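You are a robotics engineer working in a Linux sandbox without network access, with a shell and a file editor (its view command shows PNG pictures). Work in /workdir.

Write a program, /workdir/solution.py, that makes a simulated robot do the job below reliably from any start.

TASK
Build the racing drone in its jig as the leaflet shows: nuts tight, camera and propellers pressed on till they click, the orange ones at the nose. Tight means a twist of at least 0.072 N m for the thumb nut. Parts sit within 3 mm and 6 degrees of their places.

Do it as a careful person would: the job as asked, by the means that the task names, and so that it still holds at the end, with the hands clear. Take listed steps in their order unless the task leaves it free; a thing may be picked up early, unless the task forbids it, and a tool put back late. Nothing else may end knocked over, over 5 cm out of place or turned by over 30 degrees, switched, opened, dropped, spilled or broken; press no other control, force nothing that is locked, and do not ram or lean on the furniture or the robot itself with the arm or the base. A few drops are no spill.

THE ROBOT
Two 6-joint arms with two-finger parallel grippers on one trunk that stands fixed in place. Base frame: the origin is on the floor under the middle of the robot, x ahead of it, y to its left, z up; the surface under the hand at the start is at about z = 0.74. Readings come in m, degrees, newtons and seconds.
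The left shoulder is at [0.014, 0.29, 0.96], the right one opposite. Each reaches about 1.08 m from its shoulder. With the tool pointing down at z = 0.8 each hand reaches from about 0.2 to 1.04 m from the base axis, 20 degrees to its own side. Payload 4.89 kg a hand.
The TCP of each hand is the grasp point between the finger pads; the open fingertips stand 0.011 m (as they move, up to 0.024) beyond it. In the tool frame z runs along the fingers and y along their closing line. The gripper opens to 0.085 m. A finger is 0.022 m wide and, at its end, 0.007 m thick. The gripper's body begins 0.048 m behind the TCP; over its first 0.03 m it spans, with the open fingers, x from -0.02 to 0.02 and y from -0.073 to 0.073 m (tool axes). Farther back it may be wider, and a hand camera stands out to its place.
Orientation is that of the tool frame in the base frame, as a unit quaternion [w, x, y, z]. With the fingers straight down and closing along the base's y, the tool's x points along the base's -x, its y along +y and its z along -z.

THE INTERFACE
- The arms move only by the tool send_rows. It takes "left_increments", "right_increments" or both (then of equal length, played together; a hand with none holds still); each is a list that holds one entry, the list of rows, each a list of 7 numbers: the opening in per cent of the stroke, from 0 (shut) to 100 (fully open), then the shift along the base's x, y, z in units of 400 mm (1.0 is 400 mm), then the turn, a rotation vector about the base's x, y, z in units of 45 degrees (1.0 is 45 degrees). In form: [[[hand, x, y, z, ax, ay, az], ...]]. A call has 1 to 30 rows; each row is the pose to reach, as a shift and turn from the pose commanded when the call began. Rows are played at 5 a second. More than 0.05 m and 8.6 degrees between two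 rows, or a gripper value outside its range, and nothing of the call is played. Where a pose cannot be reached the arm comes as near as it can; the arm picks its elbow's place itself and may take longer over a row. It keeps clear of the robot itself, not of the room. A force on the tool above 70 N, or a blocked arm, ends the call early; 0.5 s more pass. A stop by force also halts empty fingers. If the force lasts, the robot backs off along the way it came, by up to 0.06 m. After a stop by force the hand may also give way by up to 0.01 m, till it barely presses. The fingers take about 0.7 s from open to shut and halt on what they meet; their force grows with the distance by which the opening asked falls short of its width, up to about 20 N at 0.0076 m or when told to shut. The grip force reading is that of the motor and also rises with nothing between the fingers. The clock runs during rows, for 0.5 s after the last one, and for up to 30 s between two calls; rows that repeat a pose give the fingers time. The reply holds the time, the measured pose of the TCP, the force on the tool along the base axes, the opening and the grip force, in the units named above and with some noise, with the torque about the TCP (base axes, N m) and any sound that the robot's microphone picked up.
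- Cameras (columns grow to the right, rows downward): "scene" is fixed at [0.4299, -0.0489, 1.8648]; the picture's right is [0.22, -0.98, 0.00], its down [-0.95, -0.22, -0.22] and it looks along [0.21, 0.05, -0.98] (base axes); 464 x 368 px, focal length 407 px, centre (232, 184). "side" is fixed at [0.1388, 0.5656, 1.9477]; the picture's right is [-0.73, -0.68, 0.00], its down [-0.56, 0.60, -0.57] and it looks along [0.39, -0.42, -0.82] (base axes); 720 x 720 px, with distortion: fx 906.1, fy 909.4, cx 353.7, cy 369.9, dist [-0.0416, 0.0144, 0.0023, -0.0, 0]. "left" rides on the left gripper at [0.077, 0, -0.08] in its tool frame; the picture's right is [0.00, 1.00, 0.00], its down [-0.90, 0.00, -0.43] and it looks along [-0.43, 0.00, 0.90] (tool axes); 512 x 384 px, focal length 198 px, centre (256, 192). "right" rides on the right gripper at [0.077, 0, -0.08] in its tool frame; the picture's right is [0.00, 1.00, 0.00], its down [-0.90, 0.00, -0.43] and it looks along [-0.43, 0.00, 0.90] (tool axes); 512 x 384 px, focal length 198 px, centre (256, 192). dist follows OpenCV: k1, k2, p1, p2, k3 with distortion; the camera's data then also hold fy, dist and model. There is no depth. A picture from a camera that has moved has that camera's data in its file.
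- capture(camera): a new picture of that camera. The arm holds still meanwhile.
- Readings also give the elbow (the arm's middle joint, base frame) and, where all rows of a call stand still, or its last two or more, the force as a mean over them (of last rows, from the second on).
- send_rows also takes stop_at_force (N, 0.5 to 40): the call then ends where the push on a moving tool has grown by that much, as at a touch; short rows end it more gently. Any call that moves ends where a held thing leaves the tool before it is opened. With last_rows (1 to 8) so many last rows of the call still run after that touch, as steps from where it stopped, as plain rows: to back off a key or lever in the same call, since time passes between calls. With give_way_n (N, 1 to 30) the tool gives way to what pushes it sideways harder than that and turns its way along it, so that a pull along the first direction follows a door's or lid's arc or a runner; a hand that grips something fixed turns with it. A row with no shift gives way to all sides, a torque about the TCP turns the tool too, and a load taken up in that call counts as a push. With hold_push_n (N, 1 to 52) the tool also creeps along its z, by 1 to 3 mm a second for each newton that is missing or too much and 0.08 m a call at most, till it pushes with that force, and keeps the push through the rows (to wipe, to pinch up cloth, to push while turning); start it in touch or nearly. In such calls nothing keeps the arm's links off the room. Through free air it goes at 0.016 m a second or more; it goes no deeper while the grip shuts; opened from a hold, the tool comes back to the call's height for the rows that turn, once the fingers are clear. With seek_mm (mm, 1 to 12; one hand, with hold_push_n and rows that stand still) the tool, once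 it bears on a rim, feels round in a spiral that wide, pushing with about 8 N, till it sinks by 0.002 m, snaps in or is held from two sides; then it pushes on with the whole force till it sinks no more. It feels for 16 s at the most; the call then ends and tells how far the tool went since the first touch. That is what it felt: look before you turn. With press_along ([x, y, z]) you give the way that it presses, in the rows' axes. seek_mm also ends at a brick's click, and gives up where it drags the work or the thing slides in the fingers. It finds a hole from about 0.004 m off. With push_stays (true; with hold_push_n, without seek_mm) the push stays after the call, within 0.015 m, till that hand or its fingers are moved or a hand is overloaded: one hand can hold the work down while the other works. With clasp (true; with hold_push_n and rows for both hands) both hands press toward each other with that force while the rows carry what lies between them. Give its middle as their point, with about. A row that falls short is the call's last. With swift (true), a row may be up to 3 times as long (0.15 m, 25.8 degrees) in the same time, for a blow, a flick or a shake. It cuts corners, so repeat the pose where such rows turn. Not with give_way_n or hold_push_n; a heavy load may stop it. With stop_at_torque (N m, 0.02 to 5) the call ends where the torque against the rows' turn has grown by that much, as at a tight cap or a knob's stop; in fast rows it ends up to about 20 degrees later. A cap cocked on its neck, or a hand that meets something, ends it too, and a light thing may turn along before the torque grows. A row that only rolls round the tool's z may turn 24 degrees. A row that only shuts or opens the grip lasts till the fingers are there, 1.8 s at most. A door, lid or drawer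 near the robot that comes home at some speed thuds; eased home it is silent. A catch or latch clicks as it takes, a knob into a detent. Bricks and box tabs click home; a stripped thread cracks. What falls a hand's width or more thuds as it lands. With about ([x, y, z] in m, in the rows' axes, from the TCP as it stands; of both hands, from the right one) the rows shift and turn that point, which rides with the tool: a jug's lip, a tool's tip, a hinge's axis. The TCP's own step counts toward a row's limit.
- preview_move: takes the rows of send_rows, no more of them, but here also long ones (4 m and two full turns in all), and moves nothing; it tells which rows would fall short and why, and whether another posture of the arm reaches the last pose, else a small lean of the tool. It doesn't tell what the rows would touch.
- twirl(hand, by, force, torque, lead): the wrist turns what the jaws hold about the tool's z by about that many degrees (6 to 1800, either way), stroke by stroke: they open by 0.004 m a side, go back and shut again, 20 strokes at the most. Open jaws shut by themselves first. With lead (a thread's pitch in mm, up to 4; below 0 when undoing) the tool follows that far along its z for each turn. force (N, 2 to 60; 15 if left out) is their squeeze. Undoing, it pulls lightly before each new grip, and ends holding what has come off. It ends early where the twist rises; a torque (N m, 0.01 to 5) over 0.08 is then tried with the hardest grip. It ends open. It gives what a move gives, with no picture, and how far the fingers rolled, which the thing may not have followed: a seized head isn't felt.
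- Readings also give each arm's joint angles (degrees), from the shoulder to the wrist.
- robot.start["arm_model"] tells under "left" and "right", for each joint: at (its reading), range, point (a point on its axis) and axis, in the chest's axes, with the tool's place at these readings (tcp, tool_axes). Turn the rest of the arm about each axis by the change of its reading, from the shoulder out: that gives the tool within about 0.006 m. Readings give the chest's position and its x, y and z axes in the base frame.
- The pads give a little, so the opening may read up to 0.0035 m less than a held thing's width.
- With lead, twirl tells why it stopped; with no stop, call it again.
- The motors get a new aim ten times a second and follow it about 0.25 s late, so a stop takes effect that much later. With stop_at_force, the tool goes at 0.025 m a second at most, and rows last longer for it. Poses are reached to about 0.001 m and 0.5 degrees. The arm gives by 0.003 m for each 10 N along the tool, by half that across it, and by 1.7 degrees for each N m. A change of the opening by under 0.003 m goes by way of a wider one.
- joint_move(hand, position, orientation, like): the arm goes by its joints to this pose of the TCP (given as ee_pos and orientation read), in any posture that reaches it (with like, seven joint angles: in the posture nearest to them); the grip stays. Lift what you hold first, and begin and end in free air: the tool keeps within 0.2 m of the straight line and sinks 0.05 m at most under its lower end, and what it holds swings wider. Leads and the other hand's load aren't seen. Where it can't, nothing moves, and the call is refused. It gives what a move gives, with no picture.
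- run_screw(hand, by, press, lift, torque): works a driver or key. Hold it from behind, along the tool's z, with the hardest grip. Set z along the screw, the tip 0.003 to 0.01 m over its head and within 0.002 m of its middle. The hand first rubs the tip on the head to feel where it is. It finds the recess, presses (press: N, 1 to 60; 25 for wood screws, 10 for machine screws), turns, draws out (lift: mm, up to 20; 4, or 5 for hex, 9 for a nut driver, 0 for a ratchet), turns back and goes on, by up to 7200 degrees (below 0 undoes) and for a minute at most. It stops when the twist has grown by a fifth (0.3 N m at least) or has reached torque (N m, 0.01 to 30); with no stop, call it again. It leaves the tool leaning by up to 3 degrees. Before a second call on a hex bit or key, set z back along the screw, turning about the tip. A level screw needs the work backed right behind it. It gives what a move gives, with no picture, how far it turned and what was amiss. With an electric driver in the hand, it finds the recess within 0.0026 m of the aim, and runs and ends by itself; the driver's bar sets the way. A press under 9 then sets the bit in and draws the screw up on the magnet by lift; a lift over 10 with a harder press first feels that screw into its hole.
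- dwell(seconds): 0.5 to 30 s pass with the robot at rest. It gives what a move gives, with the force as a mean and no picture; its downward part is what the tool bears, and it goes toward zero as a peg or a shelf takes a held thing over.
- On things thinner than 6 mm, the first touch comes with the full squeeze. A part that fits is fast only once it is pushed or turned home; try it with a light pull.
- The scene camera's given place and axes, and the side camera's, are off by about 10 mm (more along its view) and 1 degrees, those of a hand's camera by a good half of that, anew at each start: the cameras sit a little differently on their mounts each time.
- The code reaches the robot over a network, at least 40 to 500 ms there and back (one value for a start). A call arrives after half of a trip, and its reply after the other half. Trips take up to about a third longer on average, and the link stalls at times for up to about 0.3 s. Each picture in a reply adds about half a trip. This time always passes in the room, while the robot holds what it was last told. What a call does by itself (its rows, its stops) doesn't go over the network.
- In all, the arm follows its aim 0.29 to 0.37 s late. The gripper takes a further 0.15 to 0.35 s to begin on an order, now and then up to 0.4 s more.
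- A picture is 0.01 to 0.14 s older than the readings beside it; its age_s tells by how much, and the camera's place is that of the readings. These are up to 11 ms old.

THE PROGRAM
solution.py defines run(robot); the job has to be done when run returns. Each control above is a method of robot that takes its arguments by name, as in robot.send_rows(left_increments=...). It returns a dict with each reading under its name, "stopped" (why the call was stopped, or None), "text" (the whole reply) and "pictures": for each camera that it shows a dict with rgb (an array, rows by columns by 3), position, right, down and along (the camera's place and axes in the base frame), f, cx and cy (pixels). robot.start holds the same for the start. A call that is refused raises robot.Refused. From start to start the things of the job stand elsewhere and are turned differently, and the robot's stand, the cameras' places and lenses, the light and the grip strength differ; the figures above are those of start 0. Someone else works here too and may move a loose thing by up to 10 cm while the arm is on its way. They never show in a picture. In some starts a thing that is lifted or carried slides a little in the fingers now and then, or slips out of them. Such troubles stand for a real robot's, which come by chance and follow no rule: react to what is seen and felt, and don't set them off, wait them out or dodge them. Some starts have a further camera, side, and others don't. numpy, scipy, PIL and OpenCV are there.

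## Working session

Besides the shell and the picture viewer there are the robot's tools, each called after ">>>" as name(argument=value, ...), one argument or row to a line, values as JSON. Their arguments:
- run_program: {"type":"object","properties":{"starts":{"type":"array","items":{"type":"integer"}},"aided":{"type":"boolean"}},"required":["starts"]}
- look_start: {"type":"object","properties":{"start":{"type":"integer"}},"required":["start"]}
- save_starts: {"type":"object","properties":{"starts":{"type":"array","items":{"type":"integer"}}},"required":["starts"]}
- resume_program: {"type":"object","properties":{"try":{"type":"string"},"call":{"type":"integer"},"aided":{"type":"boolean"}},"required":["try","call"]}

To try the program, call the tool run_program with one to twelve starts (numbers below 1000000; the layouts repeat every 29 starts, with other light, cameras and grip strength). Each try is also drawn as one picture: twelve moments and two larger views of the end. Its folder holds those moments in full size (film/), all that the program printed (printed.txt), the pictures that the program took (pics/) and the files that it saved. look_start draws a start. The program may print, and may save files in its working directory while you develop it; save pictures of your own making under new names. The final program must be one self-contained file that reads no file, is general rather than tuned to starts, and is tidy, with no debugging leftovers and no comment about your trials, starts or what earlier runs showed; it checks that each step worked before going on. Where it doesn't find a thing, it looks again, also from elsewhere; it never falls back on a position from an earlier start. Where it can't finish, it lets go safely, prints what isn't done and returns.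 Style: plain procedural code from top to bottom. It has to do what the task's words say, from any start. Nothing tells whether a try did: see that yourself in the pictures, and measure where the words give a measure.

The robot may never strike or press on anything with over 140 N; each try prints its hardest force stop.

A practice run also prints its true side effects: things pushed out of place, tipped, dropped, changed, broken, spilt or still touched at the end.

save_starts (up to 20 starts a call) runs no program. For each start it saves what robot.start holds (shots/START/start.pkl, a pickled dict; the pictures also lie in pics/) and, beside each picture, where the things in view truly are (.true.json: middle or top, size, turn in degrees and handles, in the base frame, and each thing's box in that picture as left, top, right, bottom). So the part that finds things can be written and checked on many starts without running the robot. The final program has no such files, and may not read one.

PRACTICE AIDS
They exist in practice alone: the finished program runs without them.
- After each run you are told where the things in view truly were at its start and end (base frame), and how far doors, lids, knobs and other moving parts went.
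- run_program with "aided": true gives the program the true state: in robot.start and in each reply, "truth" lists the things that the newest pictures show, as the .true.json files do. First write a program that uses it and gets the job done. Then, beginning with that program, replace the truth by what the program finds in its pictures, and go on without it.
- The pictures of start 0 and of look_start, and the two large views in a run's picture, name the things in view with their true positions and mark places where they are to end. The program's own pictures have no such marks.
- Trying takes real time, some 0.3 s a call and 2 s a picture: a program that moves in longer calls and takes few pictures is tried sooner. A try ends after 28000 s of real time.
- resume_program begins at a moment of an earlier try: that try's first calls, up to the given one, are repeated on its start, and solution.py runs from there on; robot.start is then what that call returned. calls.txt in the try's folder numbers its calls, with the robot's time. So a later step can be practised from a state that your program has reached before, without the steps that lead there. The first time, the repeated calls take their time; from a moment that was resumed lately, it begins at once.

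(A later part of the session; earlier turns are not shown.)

View /workdir/tmp/m0.png

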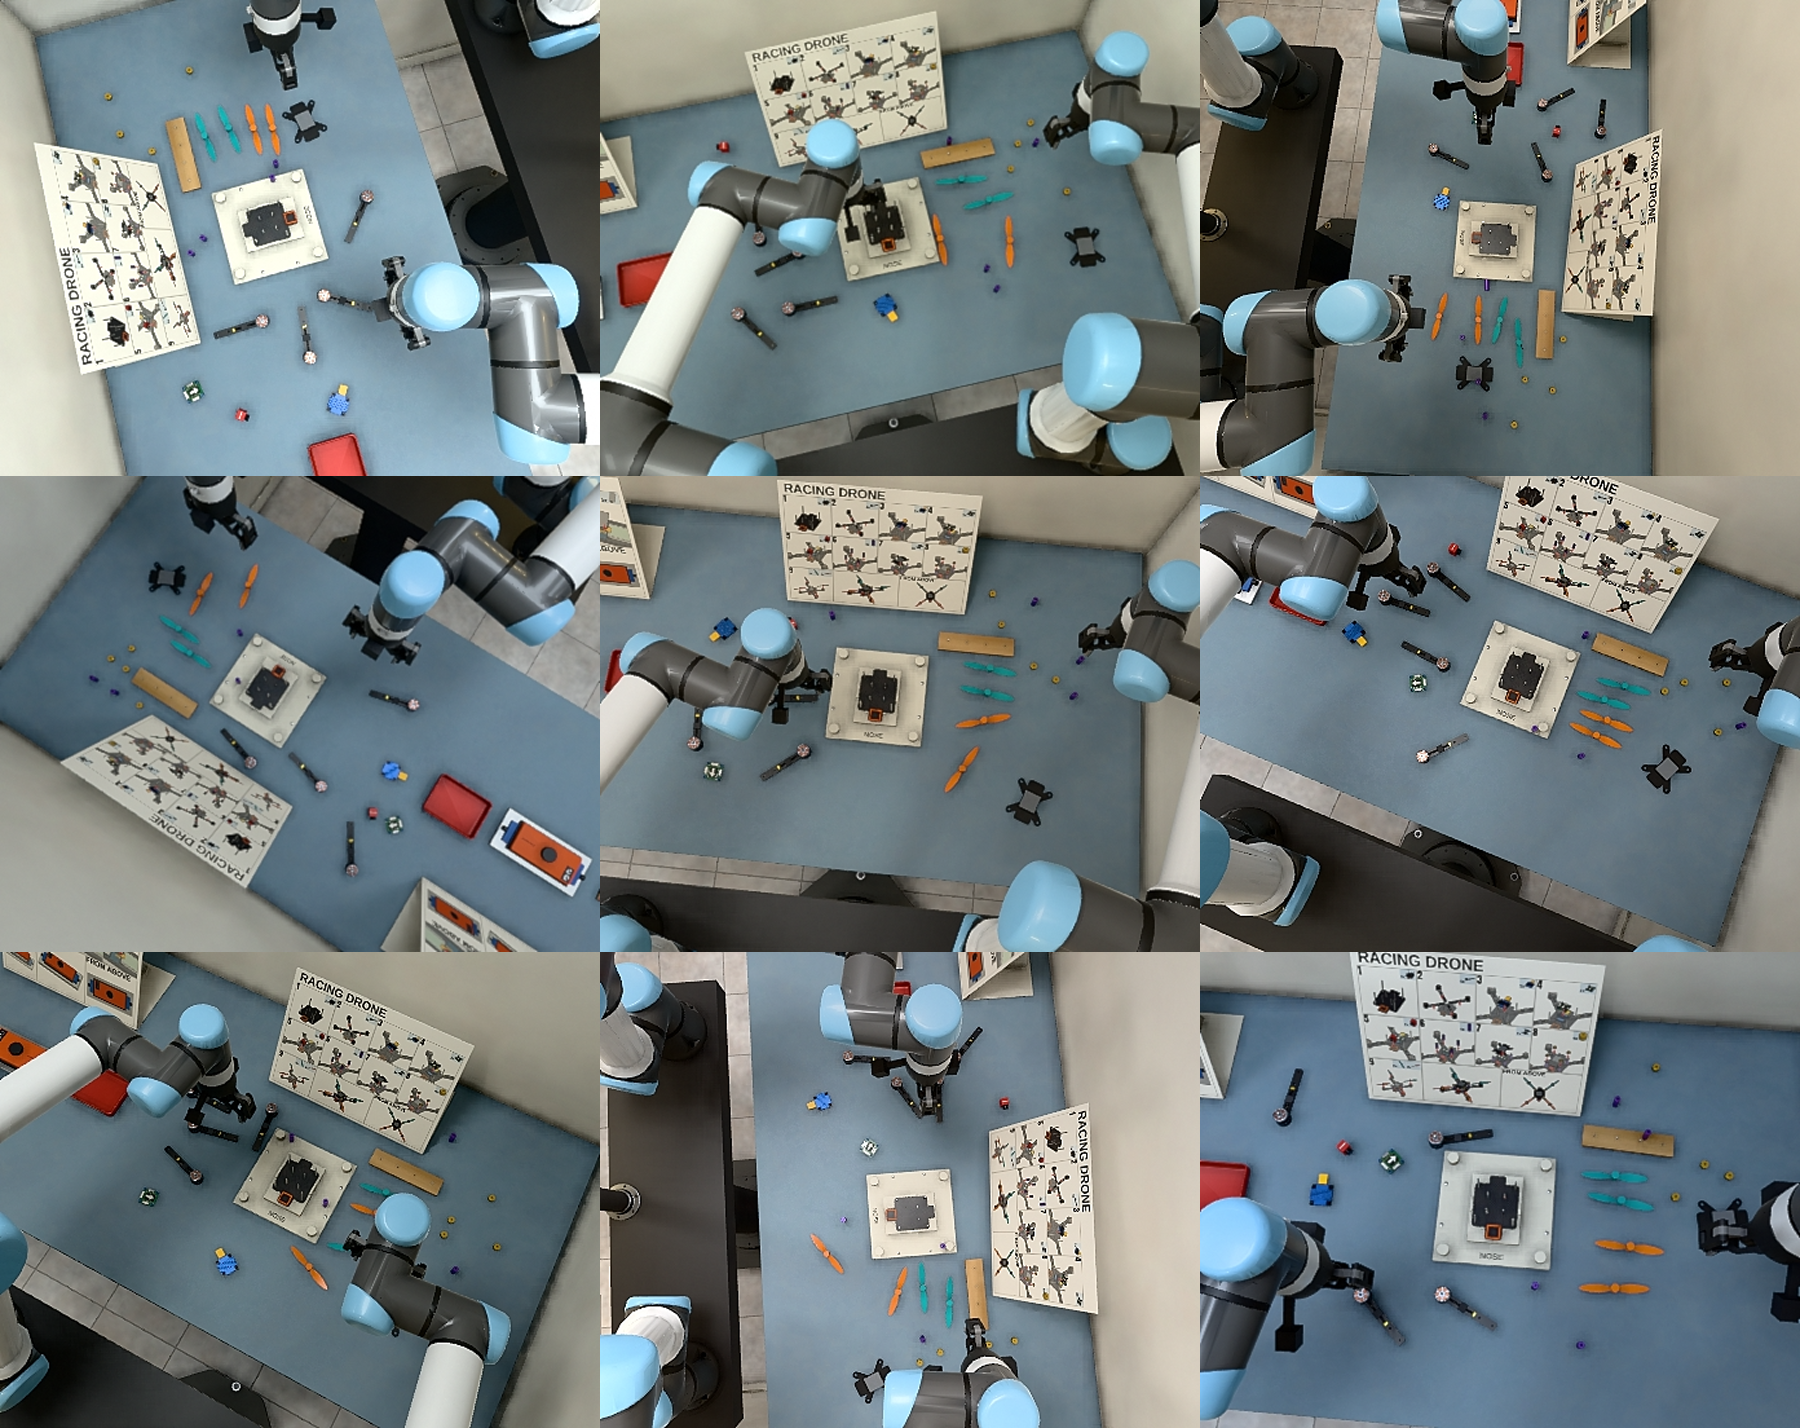

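View /workdir/tmp/m1.png

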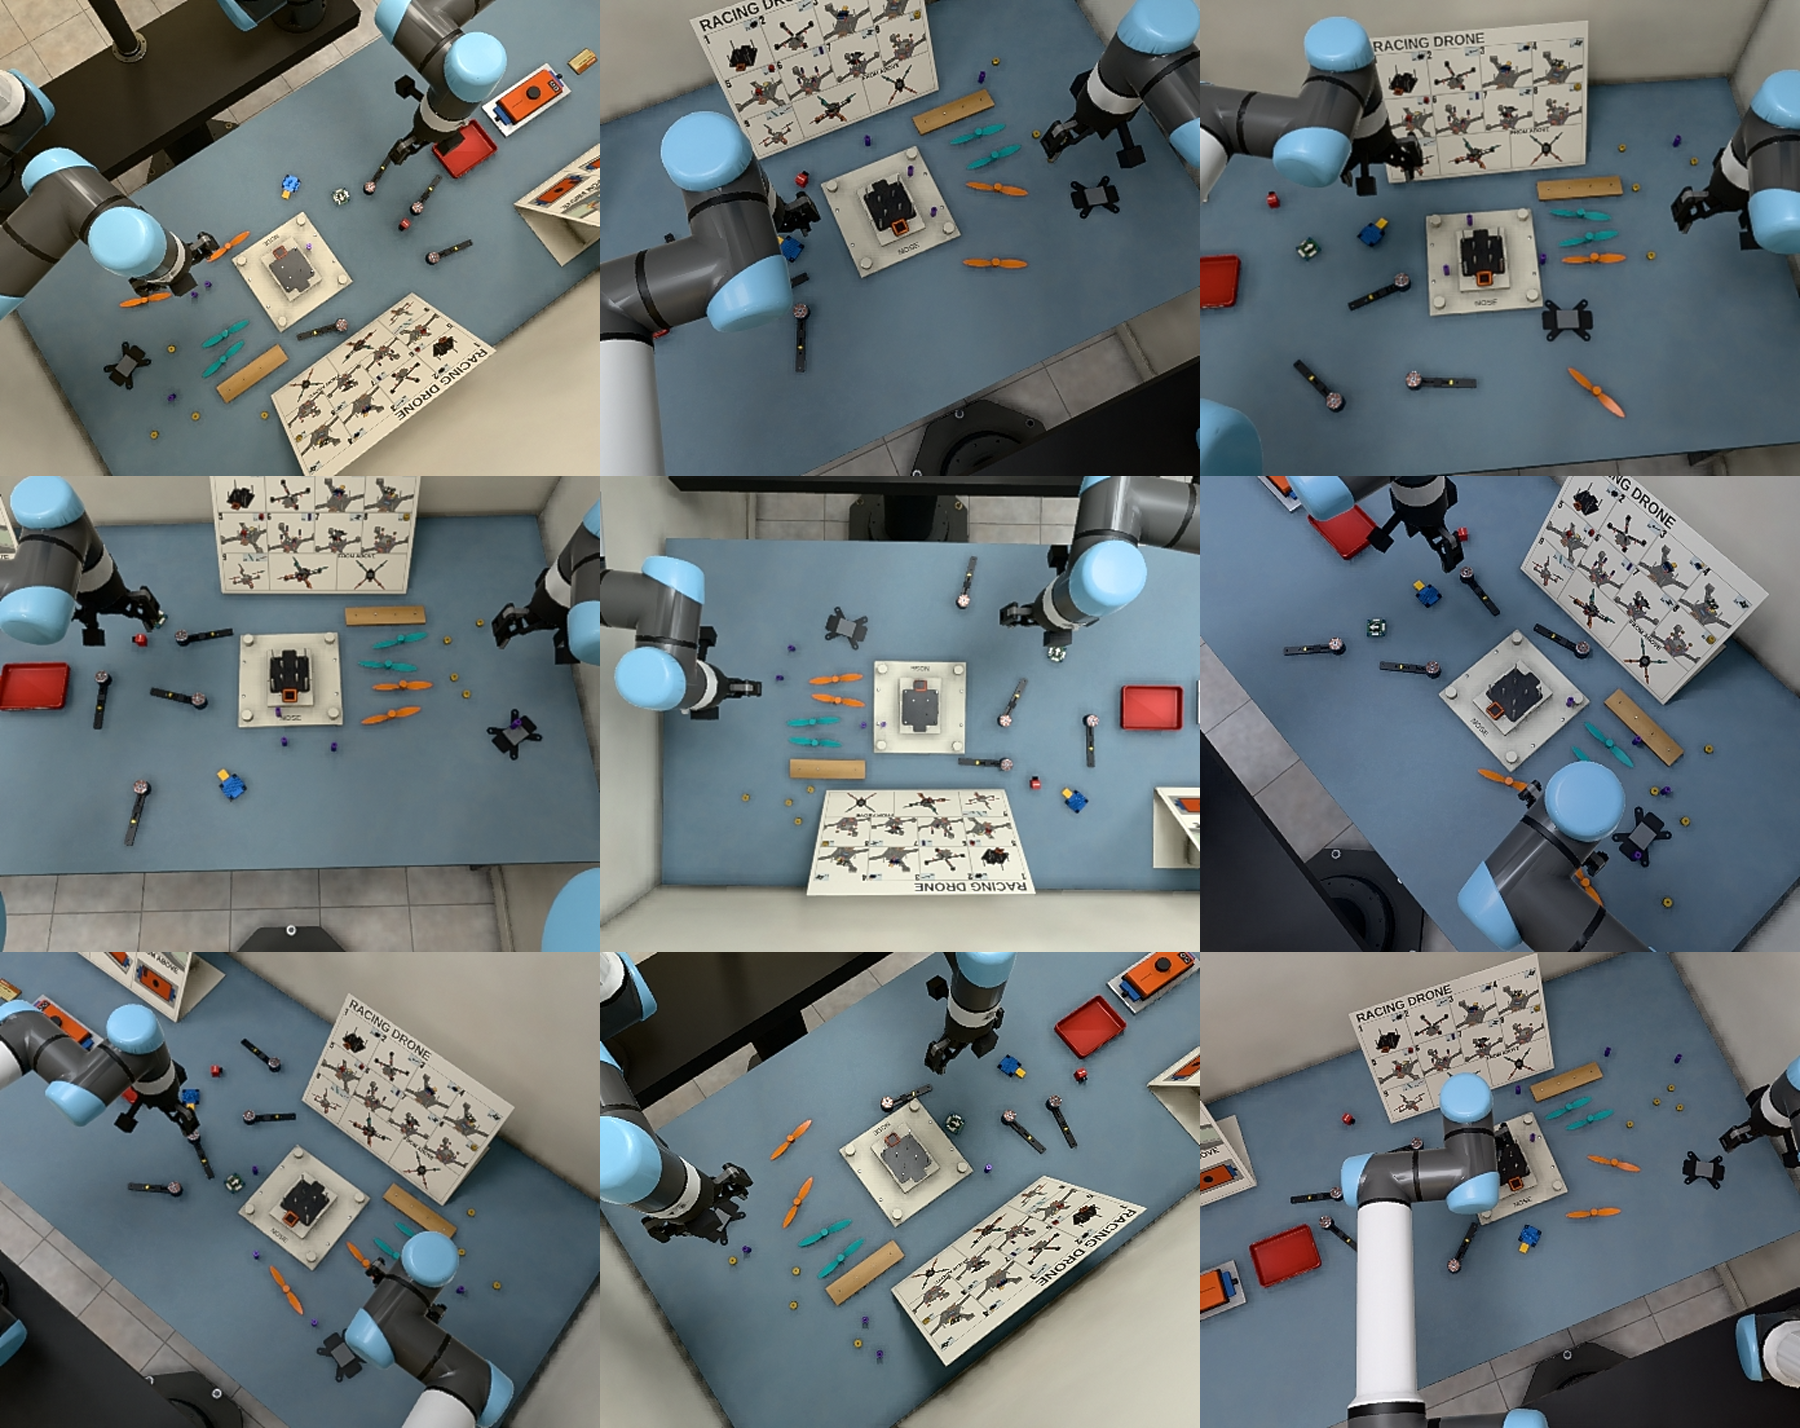

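>>> save_starts(
  starts=[20,21,22,23,24,25,26,27,28,29,30,31,32,33,34,35,36,37,38,39],
)

```text
shots/20: start.pkl, pics/000_scene.true.json, pics/000_right.true.json, pics/000_left.true.json, pics/000_side.true.json
shots/21: start.pkl, pics/000_scene.true.json, pics/000_right.true.json, pics/000_left.true.json, pics/000_side.true.json
shots/22: start.pkl, pics/000_scene.true.json, pics/000_right.true.json, pics/000_left.true.json, pics/000_side.true.json
shots/23: start.pkl, pics/000_scene.true.json, pics/000_right.true.json, pics/000_left.true.json, pics/000_side.true.json
shots/24: start.pkl, pics/000_scene.true.json, pics/000_right.true.json, pics/000_left.true.json, pics/000_side.true.json
shots/25: start.pkl, pics/000_scene.true.json, pics/000_right.true.json, pics/000_left.true.json, pics/000_side.true.json
shots/26: start.pkl, pics/000_scene.true.json, pics/000_right.true.json, pics/000_left.true.json, pics/000_side.true.json
shots/27: start.pkl, pics/000_scene.true.json, pics/000_right.true.json, pics/000_left.true.json, pics/000_side.true.json
shots/28: start.pkl, pics/000_scene.true.json, pics/000_right.true.json, pics/000_left.true.json, pics/000_side.true.json
shots/29: start.pkl, pics/000_scene.true.json, pics/000_right.true.json, pics/000_left.true.json, pics/000_side.true.json
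shots/30: start.pkl, pics/000_scene.true.json, pics/000_right.true.json, pics/000_left.true.json, pics/000_side.true.json
shots/31: start.pkl, pics/000_scene.true.json, pics/000_right.true.json, pics/000_left.true.json, pics/000_side.true.json
shots/32: start.pkl, pics/000_scene.true.json, pics/000_right.true.json, pics/000_left.true.json, pics/000_side.true.json
shots/33: start.pkl, pics/000_scene.true.json, pics/000_right.true.json, pics/000_left.true.json, pics/000_side.true.json
shots/34: start.pkl, pics/000_scene.true.json, pics/000_right.true.json, pics/000_left.true.json, pics/000_side.true.json
shots/35: start.pkl, pics/000_scene.true.json, pics/000_right.true.json, pics/000_left.true.json, pics/000_side.true.json
shots/36: start.pkl, pics/000_scene.true.json, pics/000_right.true.json, pics/000_left.true.json, pics/000_side.true.json
shots/37: start.pkl, pics/000_scene.true.json, pics/000_right.true.json, pics/000_left.true.json, pics/000_side.true.json
shots/38: start.pkl, pics/000_scene.true.json, pics/000_right.true.json, pics/000_left.true.json, pics/000_side.true.json
shots/39: start.pkl, pics/000_scene.true.json, pics/000_right.true.json, pics/000_left.true.json, pics/000_side.true.json
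```

```bash
cd /workdir; cat > tmp/tab.py <<'E'
import json,glob,pickle,collections
import numpy as np
names=collections.defaultdict(list)
for s in range(40):
    th={}
    for f in glob.glob(f'shots/{s}/pics/*.true.json'):
        d=json.load(open(f))
        for t in d['things']:
            th[(t['name'],tuple(t['centre']))]=t
    d=pickle.load(open(f'shots/{s}/start.pkl','rb'))
    print(s,len(th),list(d['pictures']),d['left_ee_pos'],d['right_ee_pos'],d['chest position'],[round(p['f'],1) for p in d['pictures'].values()], d['left_orientation'], d['pictures']['left'].get('dist'))
    for k,t in th.items(): names[k[0]].append(t['centre']+[t['yaw'],t['tilt'],s]+t['size'])
for n,v in names.items():
    v=np.array(v);print(n,len(v),v.min(0),v.max(0))
E
python3 tmp/tab.py
```

```text
0 16 ['scene', 'right', 'left', 'side'] [0.5511, 0.1021, 1.0163] [0.6762, -0.3449, 1.057] [-0.0001, -0.0001, 0.9599] [406.6, 198.4, 198.4, 906.1] [0.0, 0.0, 1.0, 0.0] None
1 16 ['scene', 'right', 'left', 'side'] [0.5372, 0.1602, 1.0203] [0.6103, -0.3151, 1.008] [-0.0001, -0.0001, 0.96] [396.5, 198.4, 198.4, 928.7] [0.0, -0.001, 1.0, 0.0] None
2 16 ['scene', 'right', 'left', 'side'] [0.5605, -0.0057, 1.046] [0.6102, -0.4686, 1.0477] [-0.0001, -0.0001, 0.9601] [505.5, 198.4, 198.4, 928.7] [0.0, 0.0, 1.0, 0.0] None
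3 16 ['scene', 'right', 'left', 'side'] [0.6422, 0.2006, 1.0896] [0.5191, -0.2115, 1.1007] [-0.0, 0.0, 0.9601] [327.2, 198.4, 198.4, 617.6] [0.0, 0.0, 1.0, 0.0] None
4 16 ['scene', 'right', 'left', 'side'] [0.5661, 0.1917, 1.016] [0.5308, -0.1806, 1.0214] [0.0001, 0.0001, 0.9601] [339.2, 198.4, 198.4, 587.9] [0.0, 0.0, 1.0, 0.0] None
5 16 ['scene', 'right', 'left', 'side'] [0.5488, 0.1145, 1.0065] [0.6553, -0.4602, 1.0691] [0.0001, -0.0, 0.96] [505.5, 198.4, 198.4, 828.9] [0.0, 0.0, 1.0, 0.0] None
6 16 ['scene', 'right', 'left', 'side'] [0.6379, 0.2985, 1.0028] [0.7079, -0.3499, 1.0191] [-0.0, -0.0, 0.9602] [389.1, 198.4, 198.4, 891.4] [0.0, -0.001, 1.0, 0.0] None
7 16 ['scene', 'right', 'left', 'side'] [0.6599, 0.1808, 0.9976] [0.5057, -0.2414, 1.0235] [-0.0001, -0.0002, 0.9599] [505.5, 198.4, 198.4, 703.2] [0.0, 0.0, 1.0, 0.0] None
8 16 ['scene', 'right', 'left', 'side'] [0.6512, 0.1601, 1.0419] [0.7006, -0.3614, 1.038] [0.0, 0.0, 0.96] [348.5, 198.4, 198.4, 594.0] [0.0, 0.0, 1.0, 0.0] None
9 16 ['scene', 'right', 'left', 'side'] [0.5295, 0.1841, 1.0122] [0.603, -0.3617, 1.0768] [0.0, 0.0, 0.96] [450.1, 198.4, 198.4, 592.3] [0.0, 0.0, 1.0, 0.0] None
10 16 ['scene', 'right', 'left', 'side'] [0.5873, 0.331, 1.0609] [0.5393, -0.1518, 1.084] [0.0, -0.0, 0.96] [358.3, 198.4, 198.4, 876.3] [0.0, 0.0, 1.0, 0.0] None
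11 16 ['scene', 'right', 'left', 'side'] [0.5865, 0.2326, 1.048] [0.56, -0.261, 1.0057] [0.0, 0.0001, 0.9599] [418.8, 198.4, 198.4, 681.3] [0.0, 0.0, 1.0, 0.0] None
12 16 ['scene', 'right', 'left', 'side'] [0.6379, 0.1269, 1.0339] [0.5091, -0.377, 1.0402] [-0.0002, 0.0, 0.9598] [482.4, 198.4, 198.4, 867.7] [0.0, 0.0, 1.0, 0.0] None
13 16 ['scene', 'right', 'left', 'side'] [0.7007, 0.2456, 1.0032] [0.6484, -0.4289, 1.0103] [-0.0, -0.0001, 0.9601] [415.3, 198.4, 198.4, 694.9] [0.0, 0.0, 1.0, 0.0] None
14 16 ['scene', 'right', 'left', 'side'] [0.5217, 0.2052, 1.0679] [0.6418, -0.3417, 1.0124] [0.0001, 0.0, 0.9599] [380.0, 198.4, 198.4, 926.9] [0.0, 0.0, 1.0, 0.0] None
15 16 ['scene', 'right', 'left', 'side'] [0.6718, 0.2385, 1.0182] [0.5093, -0.2341, 1.0018] [0.0001, 0.0001, 0.9601] [447.4, 198.4, 198.4, 670.4] [0.0, 0.0, 1.0, 0.0] None
16 16 ['scene', 'right', 'left', 'side'] [0.5583, 0.2615, 1.0578] [0.5622, -0.2738, 1.008] [-0.0, 0.0, 0.96] [505.5, 198.4, 198.4, 830.5] [0.0, 0.0, 1.0, 0.0] None
17 16 ['scene', 'right', 'left', 'side'] [0.5706, 0.1691, 1.0003] [0.586, -0.3187, 1.0838] [-0.0002, -0.0001, 0.9599] [387.0, 198.4, 198.4, 856.6] [0.0, 0.0, 1.0, 0.0] None
18 16 ['scene', 'right', 'left', 'side'] [0.6111, 0.11, 1.0645] [0.4591, -0.3872, 1.0506] [0.0, -0.0, 0.96] [505.5, 198.4, 198.4, 810.8] [0.0, 0.0, 1.0, 0.0] None
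19 16 ['scene', 'right', 'left', 'side'] [0.632, 0.3058, 1.0307] [0.5871, -0.2322, 1.0135] [0.0, -0.0, 0.9601] [369.1, 198.4, 198.4, 870.2] [0.0, 0.0, 1.0, 0.0] None
20 16 ['scene', 'right', 'left', 'side'] [0.5754, 0.1578, 1.1043] [0.5584, -0.3037, 1.0502] [-0.0, 0.0, 0.96] [330.6, 198.4, 198.4, 832.2] [0.0, 0.0, 1.0, 0.0] None
21 16 ['scene', 'right', 'left', 'side'] [0.5512, 0.1008, 1.0592] [0.5931, -0.3883, 1.0021] [-0.0003, -0.0002, 0.9599] [505.5, 198.4, 198.4, 834.0] [0.0, 0.0, 1.0, 0.0] None
22 16 ['scene', 'right', 'left', 'side'] [0.5481, 0.2596, 1.0483] [0.5255, -0.195, 1.0277] [-0.0, -0.0001, 0.96] [368.6, 198.4, 198.4, 612.2] [0.0, 0.0, 1.0, 0.0] None
23 16 ['scene', 'right', 'left', 'side'] [0.6408, 0.167, 1.0571] [0.5843, -0.2732, 1.0145] [0.0001, -0.0, 0.9601] [480.5, 198.4, 198.4, 880.4] [0.0, 0.0, 1.0, 0.0] None
24 16 ['scene', 'right', 'left', 'side'] [0.6233, 0.2197, 1.047] [0.5684, -0.3501, 1.0522] [0.0001, 0.0001, 0.96] [421.0, 198.4, 198.4, 928.7] [0.0, 0.0, 1.0, 0.0] None
25 16 ['scene', 'right', 'left', 'side'] [0.5239, 0.1993, 1.0555] [0.6626, -0.3767, 1.0391] [-0.0, 0.0001, 0.9599] [505.5, 198.4, 198.4, 688.0] [0.0, 0.0, 1.0, 0.0] None
26 16 ['scene', 'right', 'left', 'side'] [0.6752, 0.2379, 1.0493] [0.559, -0.3936, 1.0264] [-0.0002, -0.0001, 0.9599] [405.9, 198.4, 198.4, 701.3] [0.0, 0.0, 1.0, 0.0] None
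27 16 ['scene', 'right', 'left', 'side'] [0.588, 0.2079, 1.0989] [0.5873, -0.232, 1.1039] [-0.0, 0.0001, 0.9599] [382.1, 198.4, 198.4, 636.9] [0.0, 0.0, 1.0, 0.0] None
28 16 ['scene', 'right', 'left', 'side'] [0.5647, 0.202, 1.0366] [0.5743, -0.2434, 1.0834] [-0.0001, 0.0, 0.9602] [505.5, 198.4, 198.4, 667.6] [0.0, 0.0, 1.0, 0.0] None
29 16 ['scene', 'right', 'left', 'side'] [0.549, 0.1127, 1.0816] [0.6814, -0.4099, 1.0242] [0.0, -0.0001, 0.9601] [396.4, 198.4, 198.4, 830.2] [0.0, 0.0, 1.0, 0.0] None
30 16 ['scene', 'right', 'left', 'side'] [0.5478, 0.1196, 1.0804] [0.5872, -0.2489, 1.0761] [0.0002, -0.0002, 0.9598] [347.8, 198.4, 198.4, 928.7] [0.0, 0.0, 1.0, 0.0] None
31 16 ['scene', 'right', 'left', 'side'] [0.5552, 0.0766, 1.0267] [0.5314, -0.4836, 1.0341] [0.0001, 0.0001, 0.96] [423.3, 198.4, 198.4, 928.7] [0.0, 0.0, 1.0, 0.0] None
32 16 ['scene', 'right', 'left', 'side'] [0.5357, 0.1643, 1.0726] [0.5043, -0.2448, 1.0896] [0.0, 0.0001, 0.96] [412.4, 198.4, 198.4, 928.7] [0.0, 0.0, 1.0, 0.0] None
33 16 ['scene', 'right', 'left', 'side'] [0.6744, 0.305, 1.0174] [0.5237, -0.1994, 1.0743] [-0.0001, -0.0001, 0.96] [318.0, 198.4, 198.4, 878.4] [0.0, 0.0, 1.0, 0.0] None
34 16 ['scene', 'right', 'left', 'side'] [0.6859, 0.2165, 1.0117] [0.5371, -0.3081, 1.0543] [-0.0, 0.0, 0.96] [387.4, 198.4, 198.4, 820.2] [0.0, 0.0, 1.0, 0.0] None
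35 16 ['scene', 'right', 'left', 'side'] [0.5346, 0.1686, 1.0114] [0.6575, -0.2323, 0.9966] [-0.0, 0.0, 0.9601] [326.7, 198.4, 198.4, 928.7] [0.0, 0.0, 1.0, 0.0] None
36 16 ['scene', 'right', 'left', 'side'] [0.639, 0.2935, 1.0198] [0.5061, -0.241, 1.0977] [-0.0002, 0.0001, 0.9601] [395.5, 198.4, 198.4, 908.4] [0.0, 0.0, 1.0, 0.0] None
37 16 ['scene', 'right', 'left', 'side'] [0.6237, 0.1556, 1.0286] [0.6703, -0.3286, 1.0557] [-0.0, 0.0002, 0.96] [419.1, 198.4, 198.4, 928.7] [0.0, 0.0, 1.0, 0.0] None
38 16 ['scene', 'right', 'left', 'side'] [0.5179, 0.2153, 1.0041] [0.6846, -0.3273, 1.0529] [-0.0001, 0.0001, 0.9599] [412.5, 198.4, 198.4, 928.7] [0.0, 0.0, 1.0, 0.0] None
39 16 ['scene', 'right', 'left', 'side'] [0.573, 0.2627, 1.0118] [0.6984, -0.2681, 1.0287] [0.0, 0.0001, 0.96] [425.1, 198.4, 198.4, 707.2] [0.0, 0.0, 1.0, 0.0] None
motor arm 160 [ 3.67e-01 -4.60e-02  7.57e-01 -1.78e+02  0.00e+00  0.00e+00  1.26e-01
  3.10e-02  3.40e-02] [1.064e+00 4.660e-01 7.570e-01 1.780e+02 0.000e+00 3.900e+01 1.260e-01
 3.100e-02 3.400e-02]
speed controller 40 [ 3.99e-01 -4.70e-02  7.44e-01 -1.58e+02  0.00e+00  0.00e+00  4.20e-02
  6.20e-02  9.00e-03] [8.84e-01 4.17e-01 7.44e-01 1.69e+02 0.00e+00 3.90e+01 4.20e-02 6.20e-02
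 9.00e-03]
flight controller 40 [ 4.08e-01  3.00e-03  7.44e-01 -1.68e+02  0.00e+00  0.00e+00  3.80e-02
  3.80e-02  9.00e-03] [9.68e-01 4.65e-01 7.44e-01 1.49e+02 0.00e+00 3.90e+01 3.80e-02 3.80e-02
 9.00e-03]
standoff 160 [ 4.15e-01 -5.03e-01  7.46e-01 -1.75e+02  0.00e+00  0.00e+00  1.20e-02
  1.20e-02  3.00e-02] [9.49e-01 1.60e-01 7.65e-01 1.80e+02 9.00e+01 3.90e+01 1.20e-02 1.20e-02
 3.00e-02]
top plate 40 [ 4.11e-01 -5.31e-01  7.45e-01 -1.70e+02  0.00e+00  0.00e+00  8.30e-02
  9.60e-02  1.00e-02] [ 8.87e-01 -1.44e-01  7.45e-01  1.62e+02  0.00e+00  3.90e+01  8.30e-02
  9.60e-02  1.00e-02]
push-on propeller 160 [ 3.39e-01 -3.68e-01  7.48e-01 -1.66e+02  0.00e+00  0.00e+00  1.27e-01
  1.60e-02  1.70e-02] [ 8.61e-01 -6.90e-02  7.48e-01  1.27e+02  0.00e+00  3.90e+01  1.27e-01
  1.60e-02  1.70e-02]
thumb nut 40 [ 5.60e-01 -4.29e-01  7.45e-01 -1.42e+02  0.00e+00  0.00e+00  1.50e-02
  1.50e-02  1.00e-02] [ 9.71e-01 -2.30e-01  7.45e-01  1.68e+02  0.00e+00  3.90e+01  1.50e-02
  1.50e-02  1.00e-02]
```

```bash
cd /workdir; cat > tmp/tab2.py <<'E'
import json,glob,pickle,collections
import numpy as np
for s in range(40):
    d=json.load(open(f'shots/{s}/pics/000_scene.true.json'))
    print(s,[ (t['centre'],t['tilt']) for t in d['things'] if t['name']=='standoff'])
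for s in (0,29,1,30):
    d=json.load(open(f'shots/{s}/pics/000_scene.true.json'))
    print(s,[ (t['name'][:5],t['centre'],t['yaw']) for t in d['things']])
E
python3 tmp/tab2.py; python3 -c "
import cv2, numpy as np
ims=[cv2.imread(f'shots/{i}/pics/000_scene.png') for i in range(19,31)]
ims=[cv2.resize(i,(500,397),interpolation=cv2.INTER_CUBIC) for i in ims]
cv2.imwrite(f'tmp/m0.png',np.vstack([np.hstack(ims[r*4:r*4+4]) for r in range(3)]))
"
```

```text
0 [([0.755, -0.493, 0.755], 0), ([0.916, -0.085, 0.755], 0), ([0.759, -0.407, 0.755], 0), ([0.631, -0.269, 0.755], 0)]
1 [([0.865, -0.09, 0.755], 0), ([0.665, -0.212, 0.755], 0), ([0.899, -0.065, 0.755], 0), ([0.681, -0.179, 0.763], 0)]
2 [([0.415, -0.296, 0.755], 0), ([0.466, -0.286, 0.755], 0), ([0.747, -0.485, 0.755], 0), ([0.797, -0.281, 0.755], 0)]
3 [([0.673, -0.431, 0.755], 0), ([0.649, -0.35, 0.765], 0), ([0.653, -0.104, 0.746], 90), ([0.6, -0.244, 0.755], 0)]
4 [([0.74, -0.052, 0.763], 0), ([0.931, -0.362, 0.755], 0), ([0.931, -0.298, 0.755], 0), ([0.633, -0.12, 0.755], 0)]
5 [([0.798, 0.096, 0.755], 0), ([0.66, -0.474, 0.755], 0), ([0.747, -0.486, 0.755], 0), ([0.882, -0.374, 0.755], 0)]
6 [([0.767, -0.081, 0.755], 0), ([0.517, -0.051, 0.763], 0), ([0.5, -0.171, 0.755], 0), ([0.699, -0.482, 0.755], 0)]
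7 [([0.76, 0.08, 0.763], 0), ([0.648, -0.389, 0.755], 0), ([0.651, -0.065, 0.763], 0), ([0.942, -0.257, 0.755], 0)]
8 [([0.445, -0.083, 0.755], 0), ([0.757, -0.503, 0.755], 0), ([0.688, -0.167, 0.763], 0), ([0.62, -0.392, 0.755], 0)]
9 [([0.576, -0.112, 0.755], 0), ([0.88, -0.306, 0.765], 0), ([0.949, -0.248, 0.755], 0), ([0.481, -0.197, 0.755], 0)]
10 [([0.532, -0.207, 0.755], 0), ([0.53, -0.167, 0.755], 0), ([0.594, 0.086, 0.763], 0), ([0.703, -0.377, 0.755], 0)]
11 [([0.862, -0.286, 0.755], 0), ([0.719, -0.049, 0.763], 0), ([0.62, -0.055, 0.763], 0), ([0.822, 0.002, 0.755], 0)]
12 [([0.699, -0.01, 0.763], 0), ([0.592, 0.042, 0.763], 0), ([0.862, -0.471, 0.755], 0), ([0.604, -0.148, 0.755], 0)]
13 [([0.571, -0.017, 0.755], 0), ([0.632, -0.006, 0.763], 0), ([0.557, -0.116, 0.755], 0), ([0.592, -0.483, 0.765], 0)]
14 [([0.533, -0.281, 0.755], 0), ([0.707, -0.063, 0.763], 0), ([0.602, -0.308, 0.755], 0), ([0.71, -0.11, 0.755], 0)]
15 [([0.738, -0.064, 0.763], 0), ([0.623, -0.356, 0.758], 0), ([0.751, -0.311, 0.755], 0), ([0.781, -0.206, 0.755], 0)]
16 [([0.66, 0.16, 0.755], 0), ([0.47, -0.162, 0.755], 0), ([0.722, -0.365, 0.755], 0), ([0.507, 0.029, 0.755], 0)]
17 [([0.844, -0.25, 0.755], 0), ([0.74, 0.153, 0.755], 0), ([0.917, -0.265, 0.755], 0), ([0.579, -0.37, 0.755], 0)]
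18 [([0.847, -0.318, 0.755], 0), ([0.836, -0.076, 0.755], 0), ([0.765, -0.47, 0.755], 0), ([0.707, -0.06, 0.763], 0)]
19 [([0.869, -0.285, 0.765], 0), ([0.746, -0.467, 0.755], 0), ([0.733, -0.05, 0.763], 0), ([0.75, -0.306, 0.755], 0)]
20 [([0.949, -0.397, 0.755], 0), ([0.687, 0.124, 0.763], 0), ([0.572, -0.422, 0.755], 0), ([0.731, -0.267, 0.755], 0)]
21 [([0.476, -0.154, 0.755], 0), ([0.715, -0.006, 0.763], 0), ([0.665, -0.36, 0.755], 0), ([0.733, -0.198, 0.755], 0)]
22 [([0.659, -0.38, 0.755], 0), ([0.825, -0.425, 0.755], 0), ([0.847, -0.019, 0.755], 0), ([0.844, -0.072, 0.755], 0)]
23 [([0.69, -0.391, 0.755], 0), ([0.826, -0.324, 0.746], 90), ([0.611, -0.361, 0.755], 0), ([0.806, -0.051, 0.763], 0)]
24 [([0.755, -0.372, 0.765], 0), ([0.788, -0.376, 0.755], 0), ([0.683, -0.106, 0.763], 0), ([0.55, -0.246, 0.755], 0)]
25 [([0.836, -0.311, 0.755], 0), ([0.769, 0.125, 0.763], 0), ([0.87, -0.046, 0.755], 0), ([0.947, -0.251, 0.755], 0)]
26 [([0.928, -0.416, 0.755], 0), ([0.871, -0.068, 0.755], 0), ([0.75, -0.434, 0.755], 0), ([0.661, -0.427, 0.755], 0)]
27 [([0.765, 0.106, 0.755], 0), ([0.702, 0.048, 0.763], 0), ([0.92, -0.07, 0.755], 0), ([0.945, -0.169, 0.755], 0)]
28 [([0.821, -0.448, 0.755], 0), ([0.443, -0.087, 0.755], 0), ([0.785, 0.004, 0.764], 0), ([0.594, -0.425, 0.755], 0)]
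29 [([0.755, -0.493, 0.755], 0), ([0.916, -0.085, 0.755], 0), ([0.759, -0.407, 0.755], 0), ([0.631, -0.269, 0.755], 0)]
30 [([0.865, -0.09, 0.755], 0), ([0.665, -0.212, 0.755], 0), ([0.899, -0.065, 0.755], 0), ([0.681, -0.179, 0.763], 0)]
31 [([0.415, -0.296, 0.755], 0), ([0.466, -0.286, 0.755], 0), ([0.747, -0.485, 0.755], 0), ([0.797, -0.281, 0.755], 0)]
32 [([0.673, -0.431, 0.755], 0), ([0.649, -0.35, 0.765], 0), ([0.653, -0.104, 0.746], 90), ([0.6, -0.244, 0.755], 0)]
33 [([0.74, -0.052, 0.763], 0), ([0.931, -0.362, 0.755], 0), ([0.931, -0.298, 0.755], 0), ([0.633, -0.12, 0.755], 0)]
34 [([0.798, 0.096, 0.755], 0), ([0.66, -0.474, 0.755], 0), ([0.747, -0.486, 0.755], 0), ([0.882, -0.374, 0.755], 0)]
35 [([0.767, -0.082, 0.755], 0), ([0.517, -0.052, 0.763], 0), ([0.5, -0.171, 0.755], 0), ([0.699, -0.483, 0.755], 0)]
36 [([0.76, 0.08, 0.763], 0), ([0.648, -0.389, 0.755], 0), ([0.651, -0.065, 0.763], 0), ([0.942, -0.257, 0.755], 0)]
37 [([0.445, -0.083, 0.755], 0), ([0.757, -0.503, 0.755], 0), ([0.688, -0.167, 0.763], 0), ([0.62, -0.392, 0.755], 0)]
38 [([0.576, -0.112, 0.755], 0), ([0.88, -0.306, 0.765], 0), ([0.949, -0.248, 0.755], 0), ([0.481, -0.197, 0.755], 0)]
39 [([0.532, -0.207, 0.755], 0), ([0.53, -0.167, 0.755], 0), ([0.594, 0.086, 0.763], 0), ([0.703, -0.377, 0.755], 0)]
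0 [('motor', [0.512, 0.198, 0.757], -40.0), ('motor', [0.931, 0.011, 0.757], 73.0), ('motor', [0.541, 0.053, 0.757], 119.0), ('motor', [0.83, 0.197, 0.757], -99.0), ('speed', [0.595, 0.331, 0.744], -158.0), ('fligh', [0.749, 0.29, 0.744], -82.0), ('stand', [0.755, -0.493, 0.755], 158.0), ('stand', [0.916, -0.085, 0.755], 137.0), ('stand', [0.759, -0.407, 0.755], -163.0), ('stand', [0.631, -0.269, 0.755], 124.0), ('top p', [0.642, -0.458, 0.745], 137.0), ('push-', [0.599, -0.194, 0.748], -166.0), ('push-', [0.788, -0.232, 0.748], -87.0), ('push-', [0.728, -0.237, 0.748], -102.0), ('push-', [0.834, -0.252, 0.748], -88.0), ('thumb', [0.971, -0.272, 0.745], 157.0)]
29 [('motor', [0.512, 0.198, 0.757], -40.0), ('motor', [0.931, 0.011, 0.757], 73.0), ('motor', [0.541, 0.053, 0.757], 119.0), ('motor', [0.83, 0.197, 0.757], -99.0), ('speed', [0.595, 0.331, 0.744], -158.0), ('fligh', [0.749, 0.29, 0.744], -82.0), ('stand', [0.755, -0.493, 0.755], 158.0), ('stand', [0.916, -0.085, 0.755], 137.0), ('stand', [0.759, -0.407, 0.755], -163.0), ('stand', [0.631, -0.269, 0.755], 124.0), ('top p', [0.642, -0.458, 0.745], 137.0), ('push-', [0.599, -0.194, 0.748], -166.0), ('push-', [0.788, -0.232, 0.748], -87.0), ('push-', [0.728, -0.237, 0.748], -102.0), ('push-', [0.834, -0.252, 0.748], -88.0), ('thumb', [0.971, -0.272, 0.745], 157.0)]
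1 [('motor', [0.6, 0.128, 0.757], -30.0), ('motor', [0.702, 0.175, 0.757], 85.0), ('motor', [0.518, -0.045, 0.757], -129.0), ('motor', [0.833, 0.122, 0.757], -178.0), ('speed', [0.669, 0.325, 0.744], 146.0), ('fligh', [0.968, 0.226, 0.744], -79.0), ('stand', [0.865, -0.09, 0.755], 24.0), ('stand', [0.665, -0.212, 0.755], -63.0), ('stand', [0.899, -0.065, 0.755], 118.0), ('stand', [0.681, -0.179, 0.763], -80.0), ('top p', [0.573, -0.297, 0.745], -170.0), ('push-', [0.65, -0.298, 0.748], -93.0), ('push-', [0.748, -0.326, 0.748], -82.0), ('push-', [0.693, -0.31, 0.748], -90.0), ('push-', [0.805, -0.323, 0.748], -83.0), ('thumb', [0.933, -0.322, 0.745], -68.0)]
30 [('motor', [0.6, 0.128, 0.757], -30.0), ('motor', [0.702, 0.175, 0.757], 85.0), ('motor', [0.518, -0.046, 0.757], -129.0), ('motor', [0.833, 0.122, 0.757], -178.0), ('speed', [0.67, 0.324, 0.744], 146.0), ('fligh', [0.968, 0.225, 0.744], -79.0), ('stand', [0.865, -0.09, 0.755], 24.0), ('stand', [0.665, -0.212, 0.755], -63.0), ('stand', [0.899, -0.065, 0.755], 118.0), ('stand', [0.681, -0.179, 0.763], -80.0), ('top p', [0.573, -0.297, 0.745], -170.0), ('push-', [0.65, -0.298, 0.748], -93.0), ('push-', [0.747, -0.326, 0.748], -82.0), ('push-', [0.693, -0.31, 0.748], -90.0), ('push-', [0.805, -0.323, 0.748], -83.0), ('thumb', [0.932, -0.323, 0.745], -68.0)]
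```

View /workdir/tmp/m0.png

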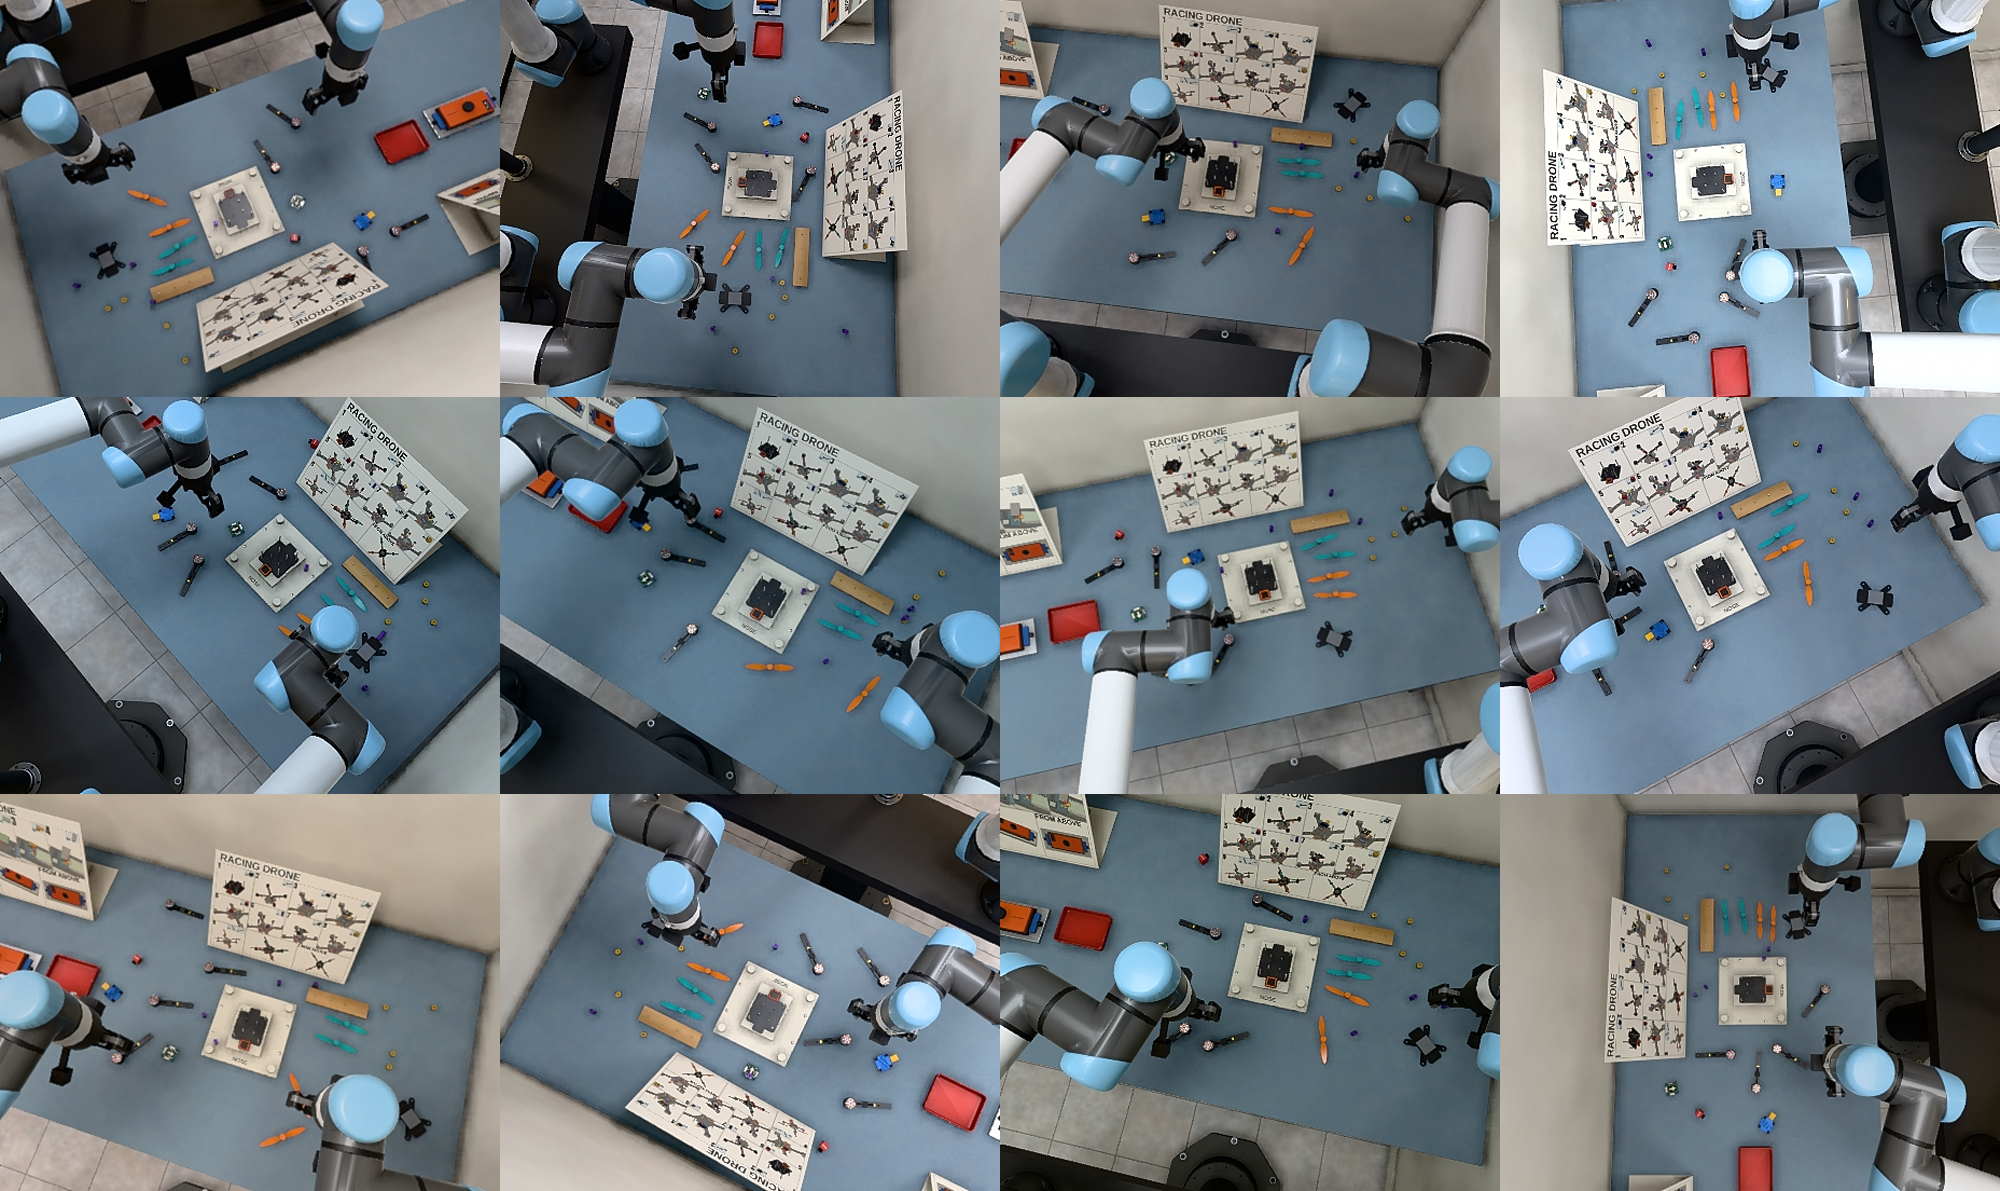

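```bash
cd /workdir; mkdir -p dev; cat > dev/lib0.py <<'E'
import numpy as np, pickle, time, os
from scipy.spatial.transform import Rotation as Rot
DOWN=np.array([[-1.,0,0],[0,1,0],[0,0,-1]])
def rz(a): return Rot.from_euler('z',a,degrees=True).as_matrix()
def ry(a): return Rot.from_euler('y',a,degrees=True).as_matrix()
def rx(a): return Rot.from_euler('x',a,degrees=True).as_matrix()
S={}
LOG=[]
def init(robot):
    S['robot']=robot; S['last']=robot.start; S['grip']={'left':100,'right':100}
    for h in ('left','right'): S['grip'][h]=min(100,robot.start[h+'_finger_gap']/0.085*100)
def pose(h):
    r=S['last']; q=r[h+'_orientation']
    return np.array(r[h+'_ee_pos']),Rot.from_quat([q[1],q[2],q[3],q[0]]).as_matrix()
def note(r,tag=''):
    S['last']=r
    LOG.append((tag,{k:v for k,v in r.items()}))
    return r
def move(h,p,R=None,grip=None,step=0.04,ang=8.0,hold=1,**kw):
    p0,R0=pose(h)
    if R is None: R=R0
    if grip is not None: S['grip'][h]=grip
    d=np.array(p)-p0; rv=Rot.from_matrix(R@R0.T).as_rotvec(degrees=True)
    n=int(max(1,np.ceil(np.linalg.norm(d)/step),np.ceil(np.linalg.norm(rv)/ang)))
    if n+hold>30:
        move(h,p0+d/2,Rot.from_rotvec(rv/2,degrees=True).as_matrix()@R0,grip,step,ang,0,**kw)
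        return move(h,p,R,grip,step,ang,hold,**kw)
    rows=[[S['grip'][h]]+list(d*min(k,n)/n/0.4)+list(rv*min(k,n)/n/45) for k in range(1,n+1+hold)]
    r=S['robot'].send_rows(**{h+'_increments':[[[float(x) for x in row] for row in rows]]},**kw)
    note(r,'move')
    print('move',h,np.round(p,4),'->',r[h+'_ee_pos'],r[h+'_orientation'],'F',r[h+'_wrist_force'],'gap',r[h+'_finger_gap'],r[h+'_finger_force'],r['stopped'],'t',r['clock'],list(r.get('pictures',{})))
    return r
def snap(c,tag=''):
    r=S['robot'].capture(camera=c); note(r,'snap:'+c+':'+tag); return r['pictures'][c]
def dump(n='log.pkl'):
    pickle.dump(LOG,open(n,'wb'))
E
cat dev/lib0.py > solution.py; cat >> solution.py <<'E'
def run(robot):
    init(robot)
    print(os.getcwd(), os.listdir('.'), [a for a in dir(robot) if not a.startswith('_')])
    t=time.time()
    r=move('left',[0.5,0.45,1.05],DOWN)
    print(r['text'], time.time()-t)
    r=move('right',[0.74,-0.01,0.93],DOWN); snap('right')
    print(S['last']['text'], time.time()-t)
    r=move('right',[0.76,-0.01,0.86],DOWN); snap('right')
    r=move('right',[0.76,-0.01,0.86],rz(90)@DOWN); snap('right')
    r=move('right',[0.76,-0.01,0.86],rz(-90)@DOWN); snap('right')
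    r=move('right',[0.76,-0.01,0.95],DOWN)
    R=ry(-50)@DOWN
    for y in (0.1,0.0,-0.1,-0.2):
        for x,z in ((0.96,0.97),(0.93,0.90)):
            r=move('right',[x,y,z],R); snap('right')
    dump()
    print(time.time()-t)
E
```

```text
(no output)
```

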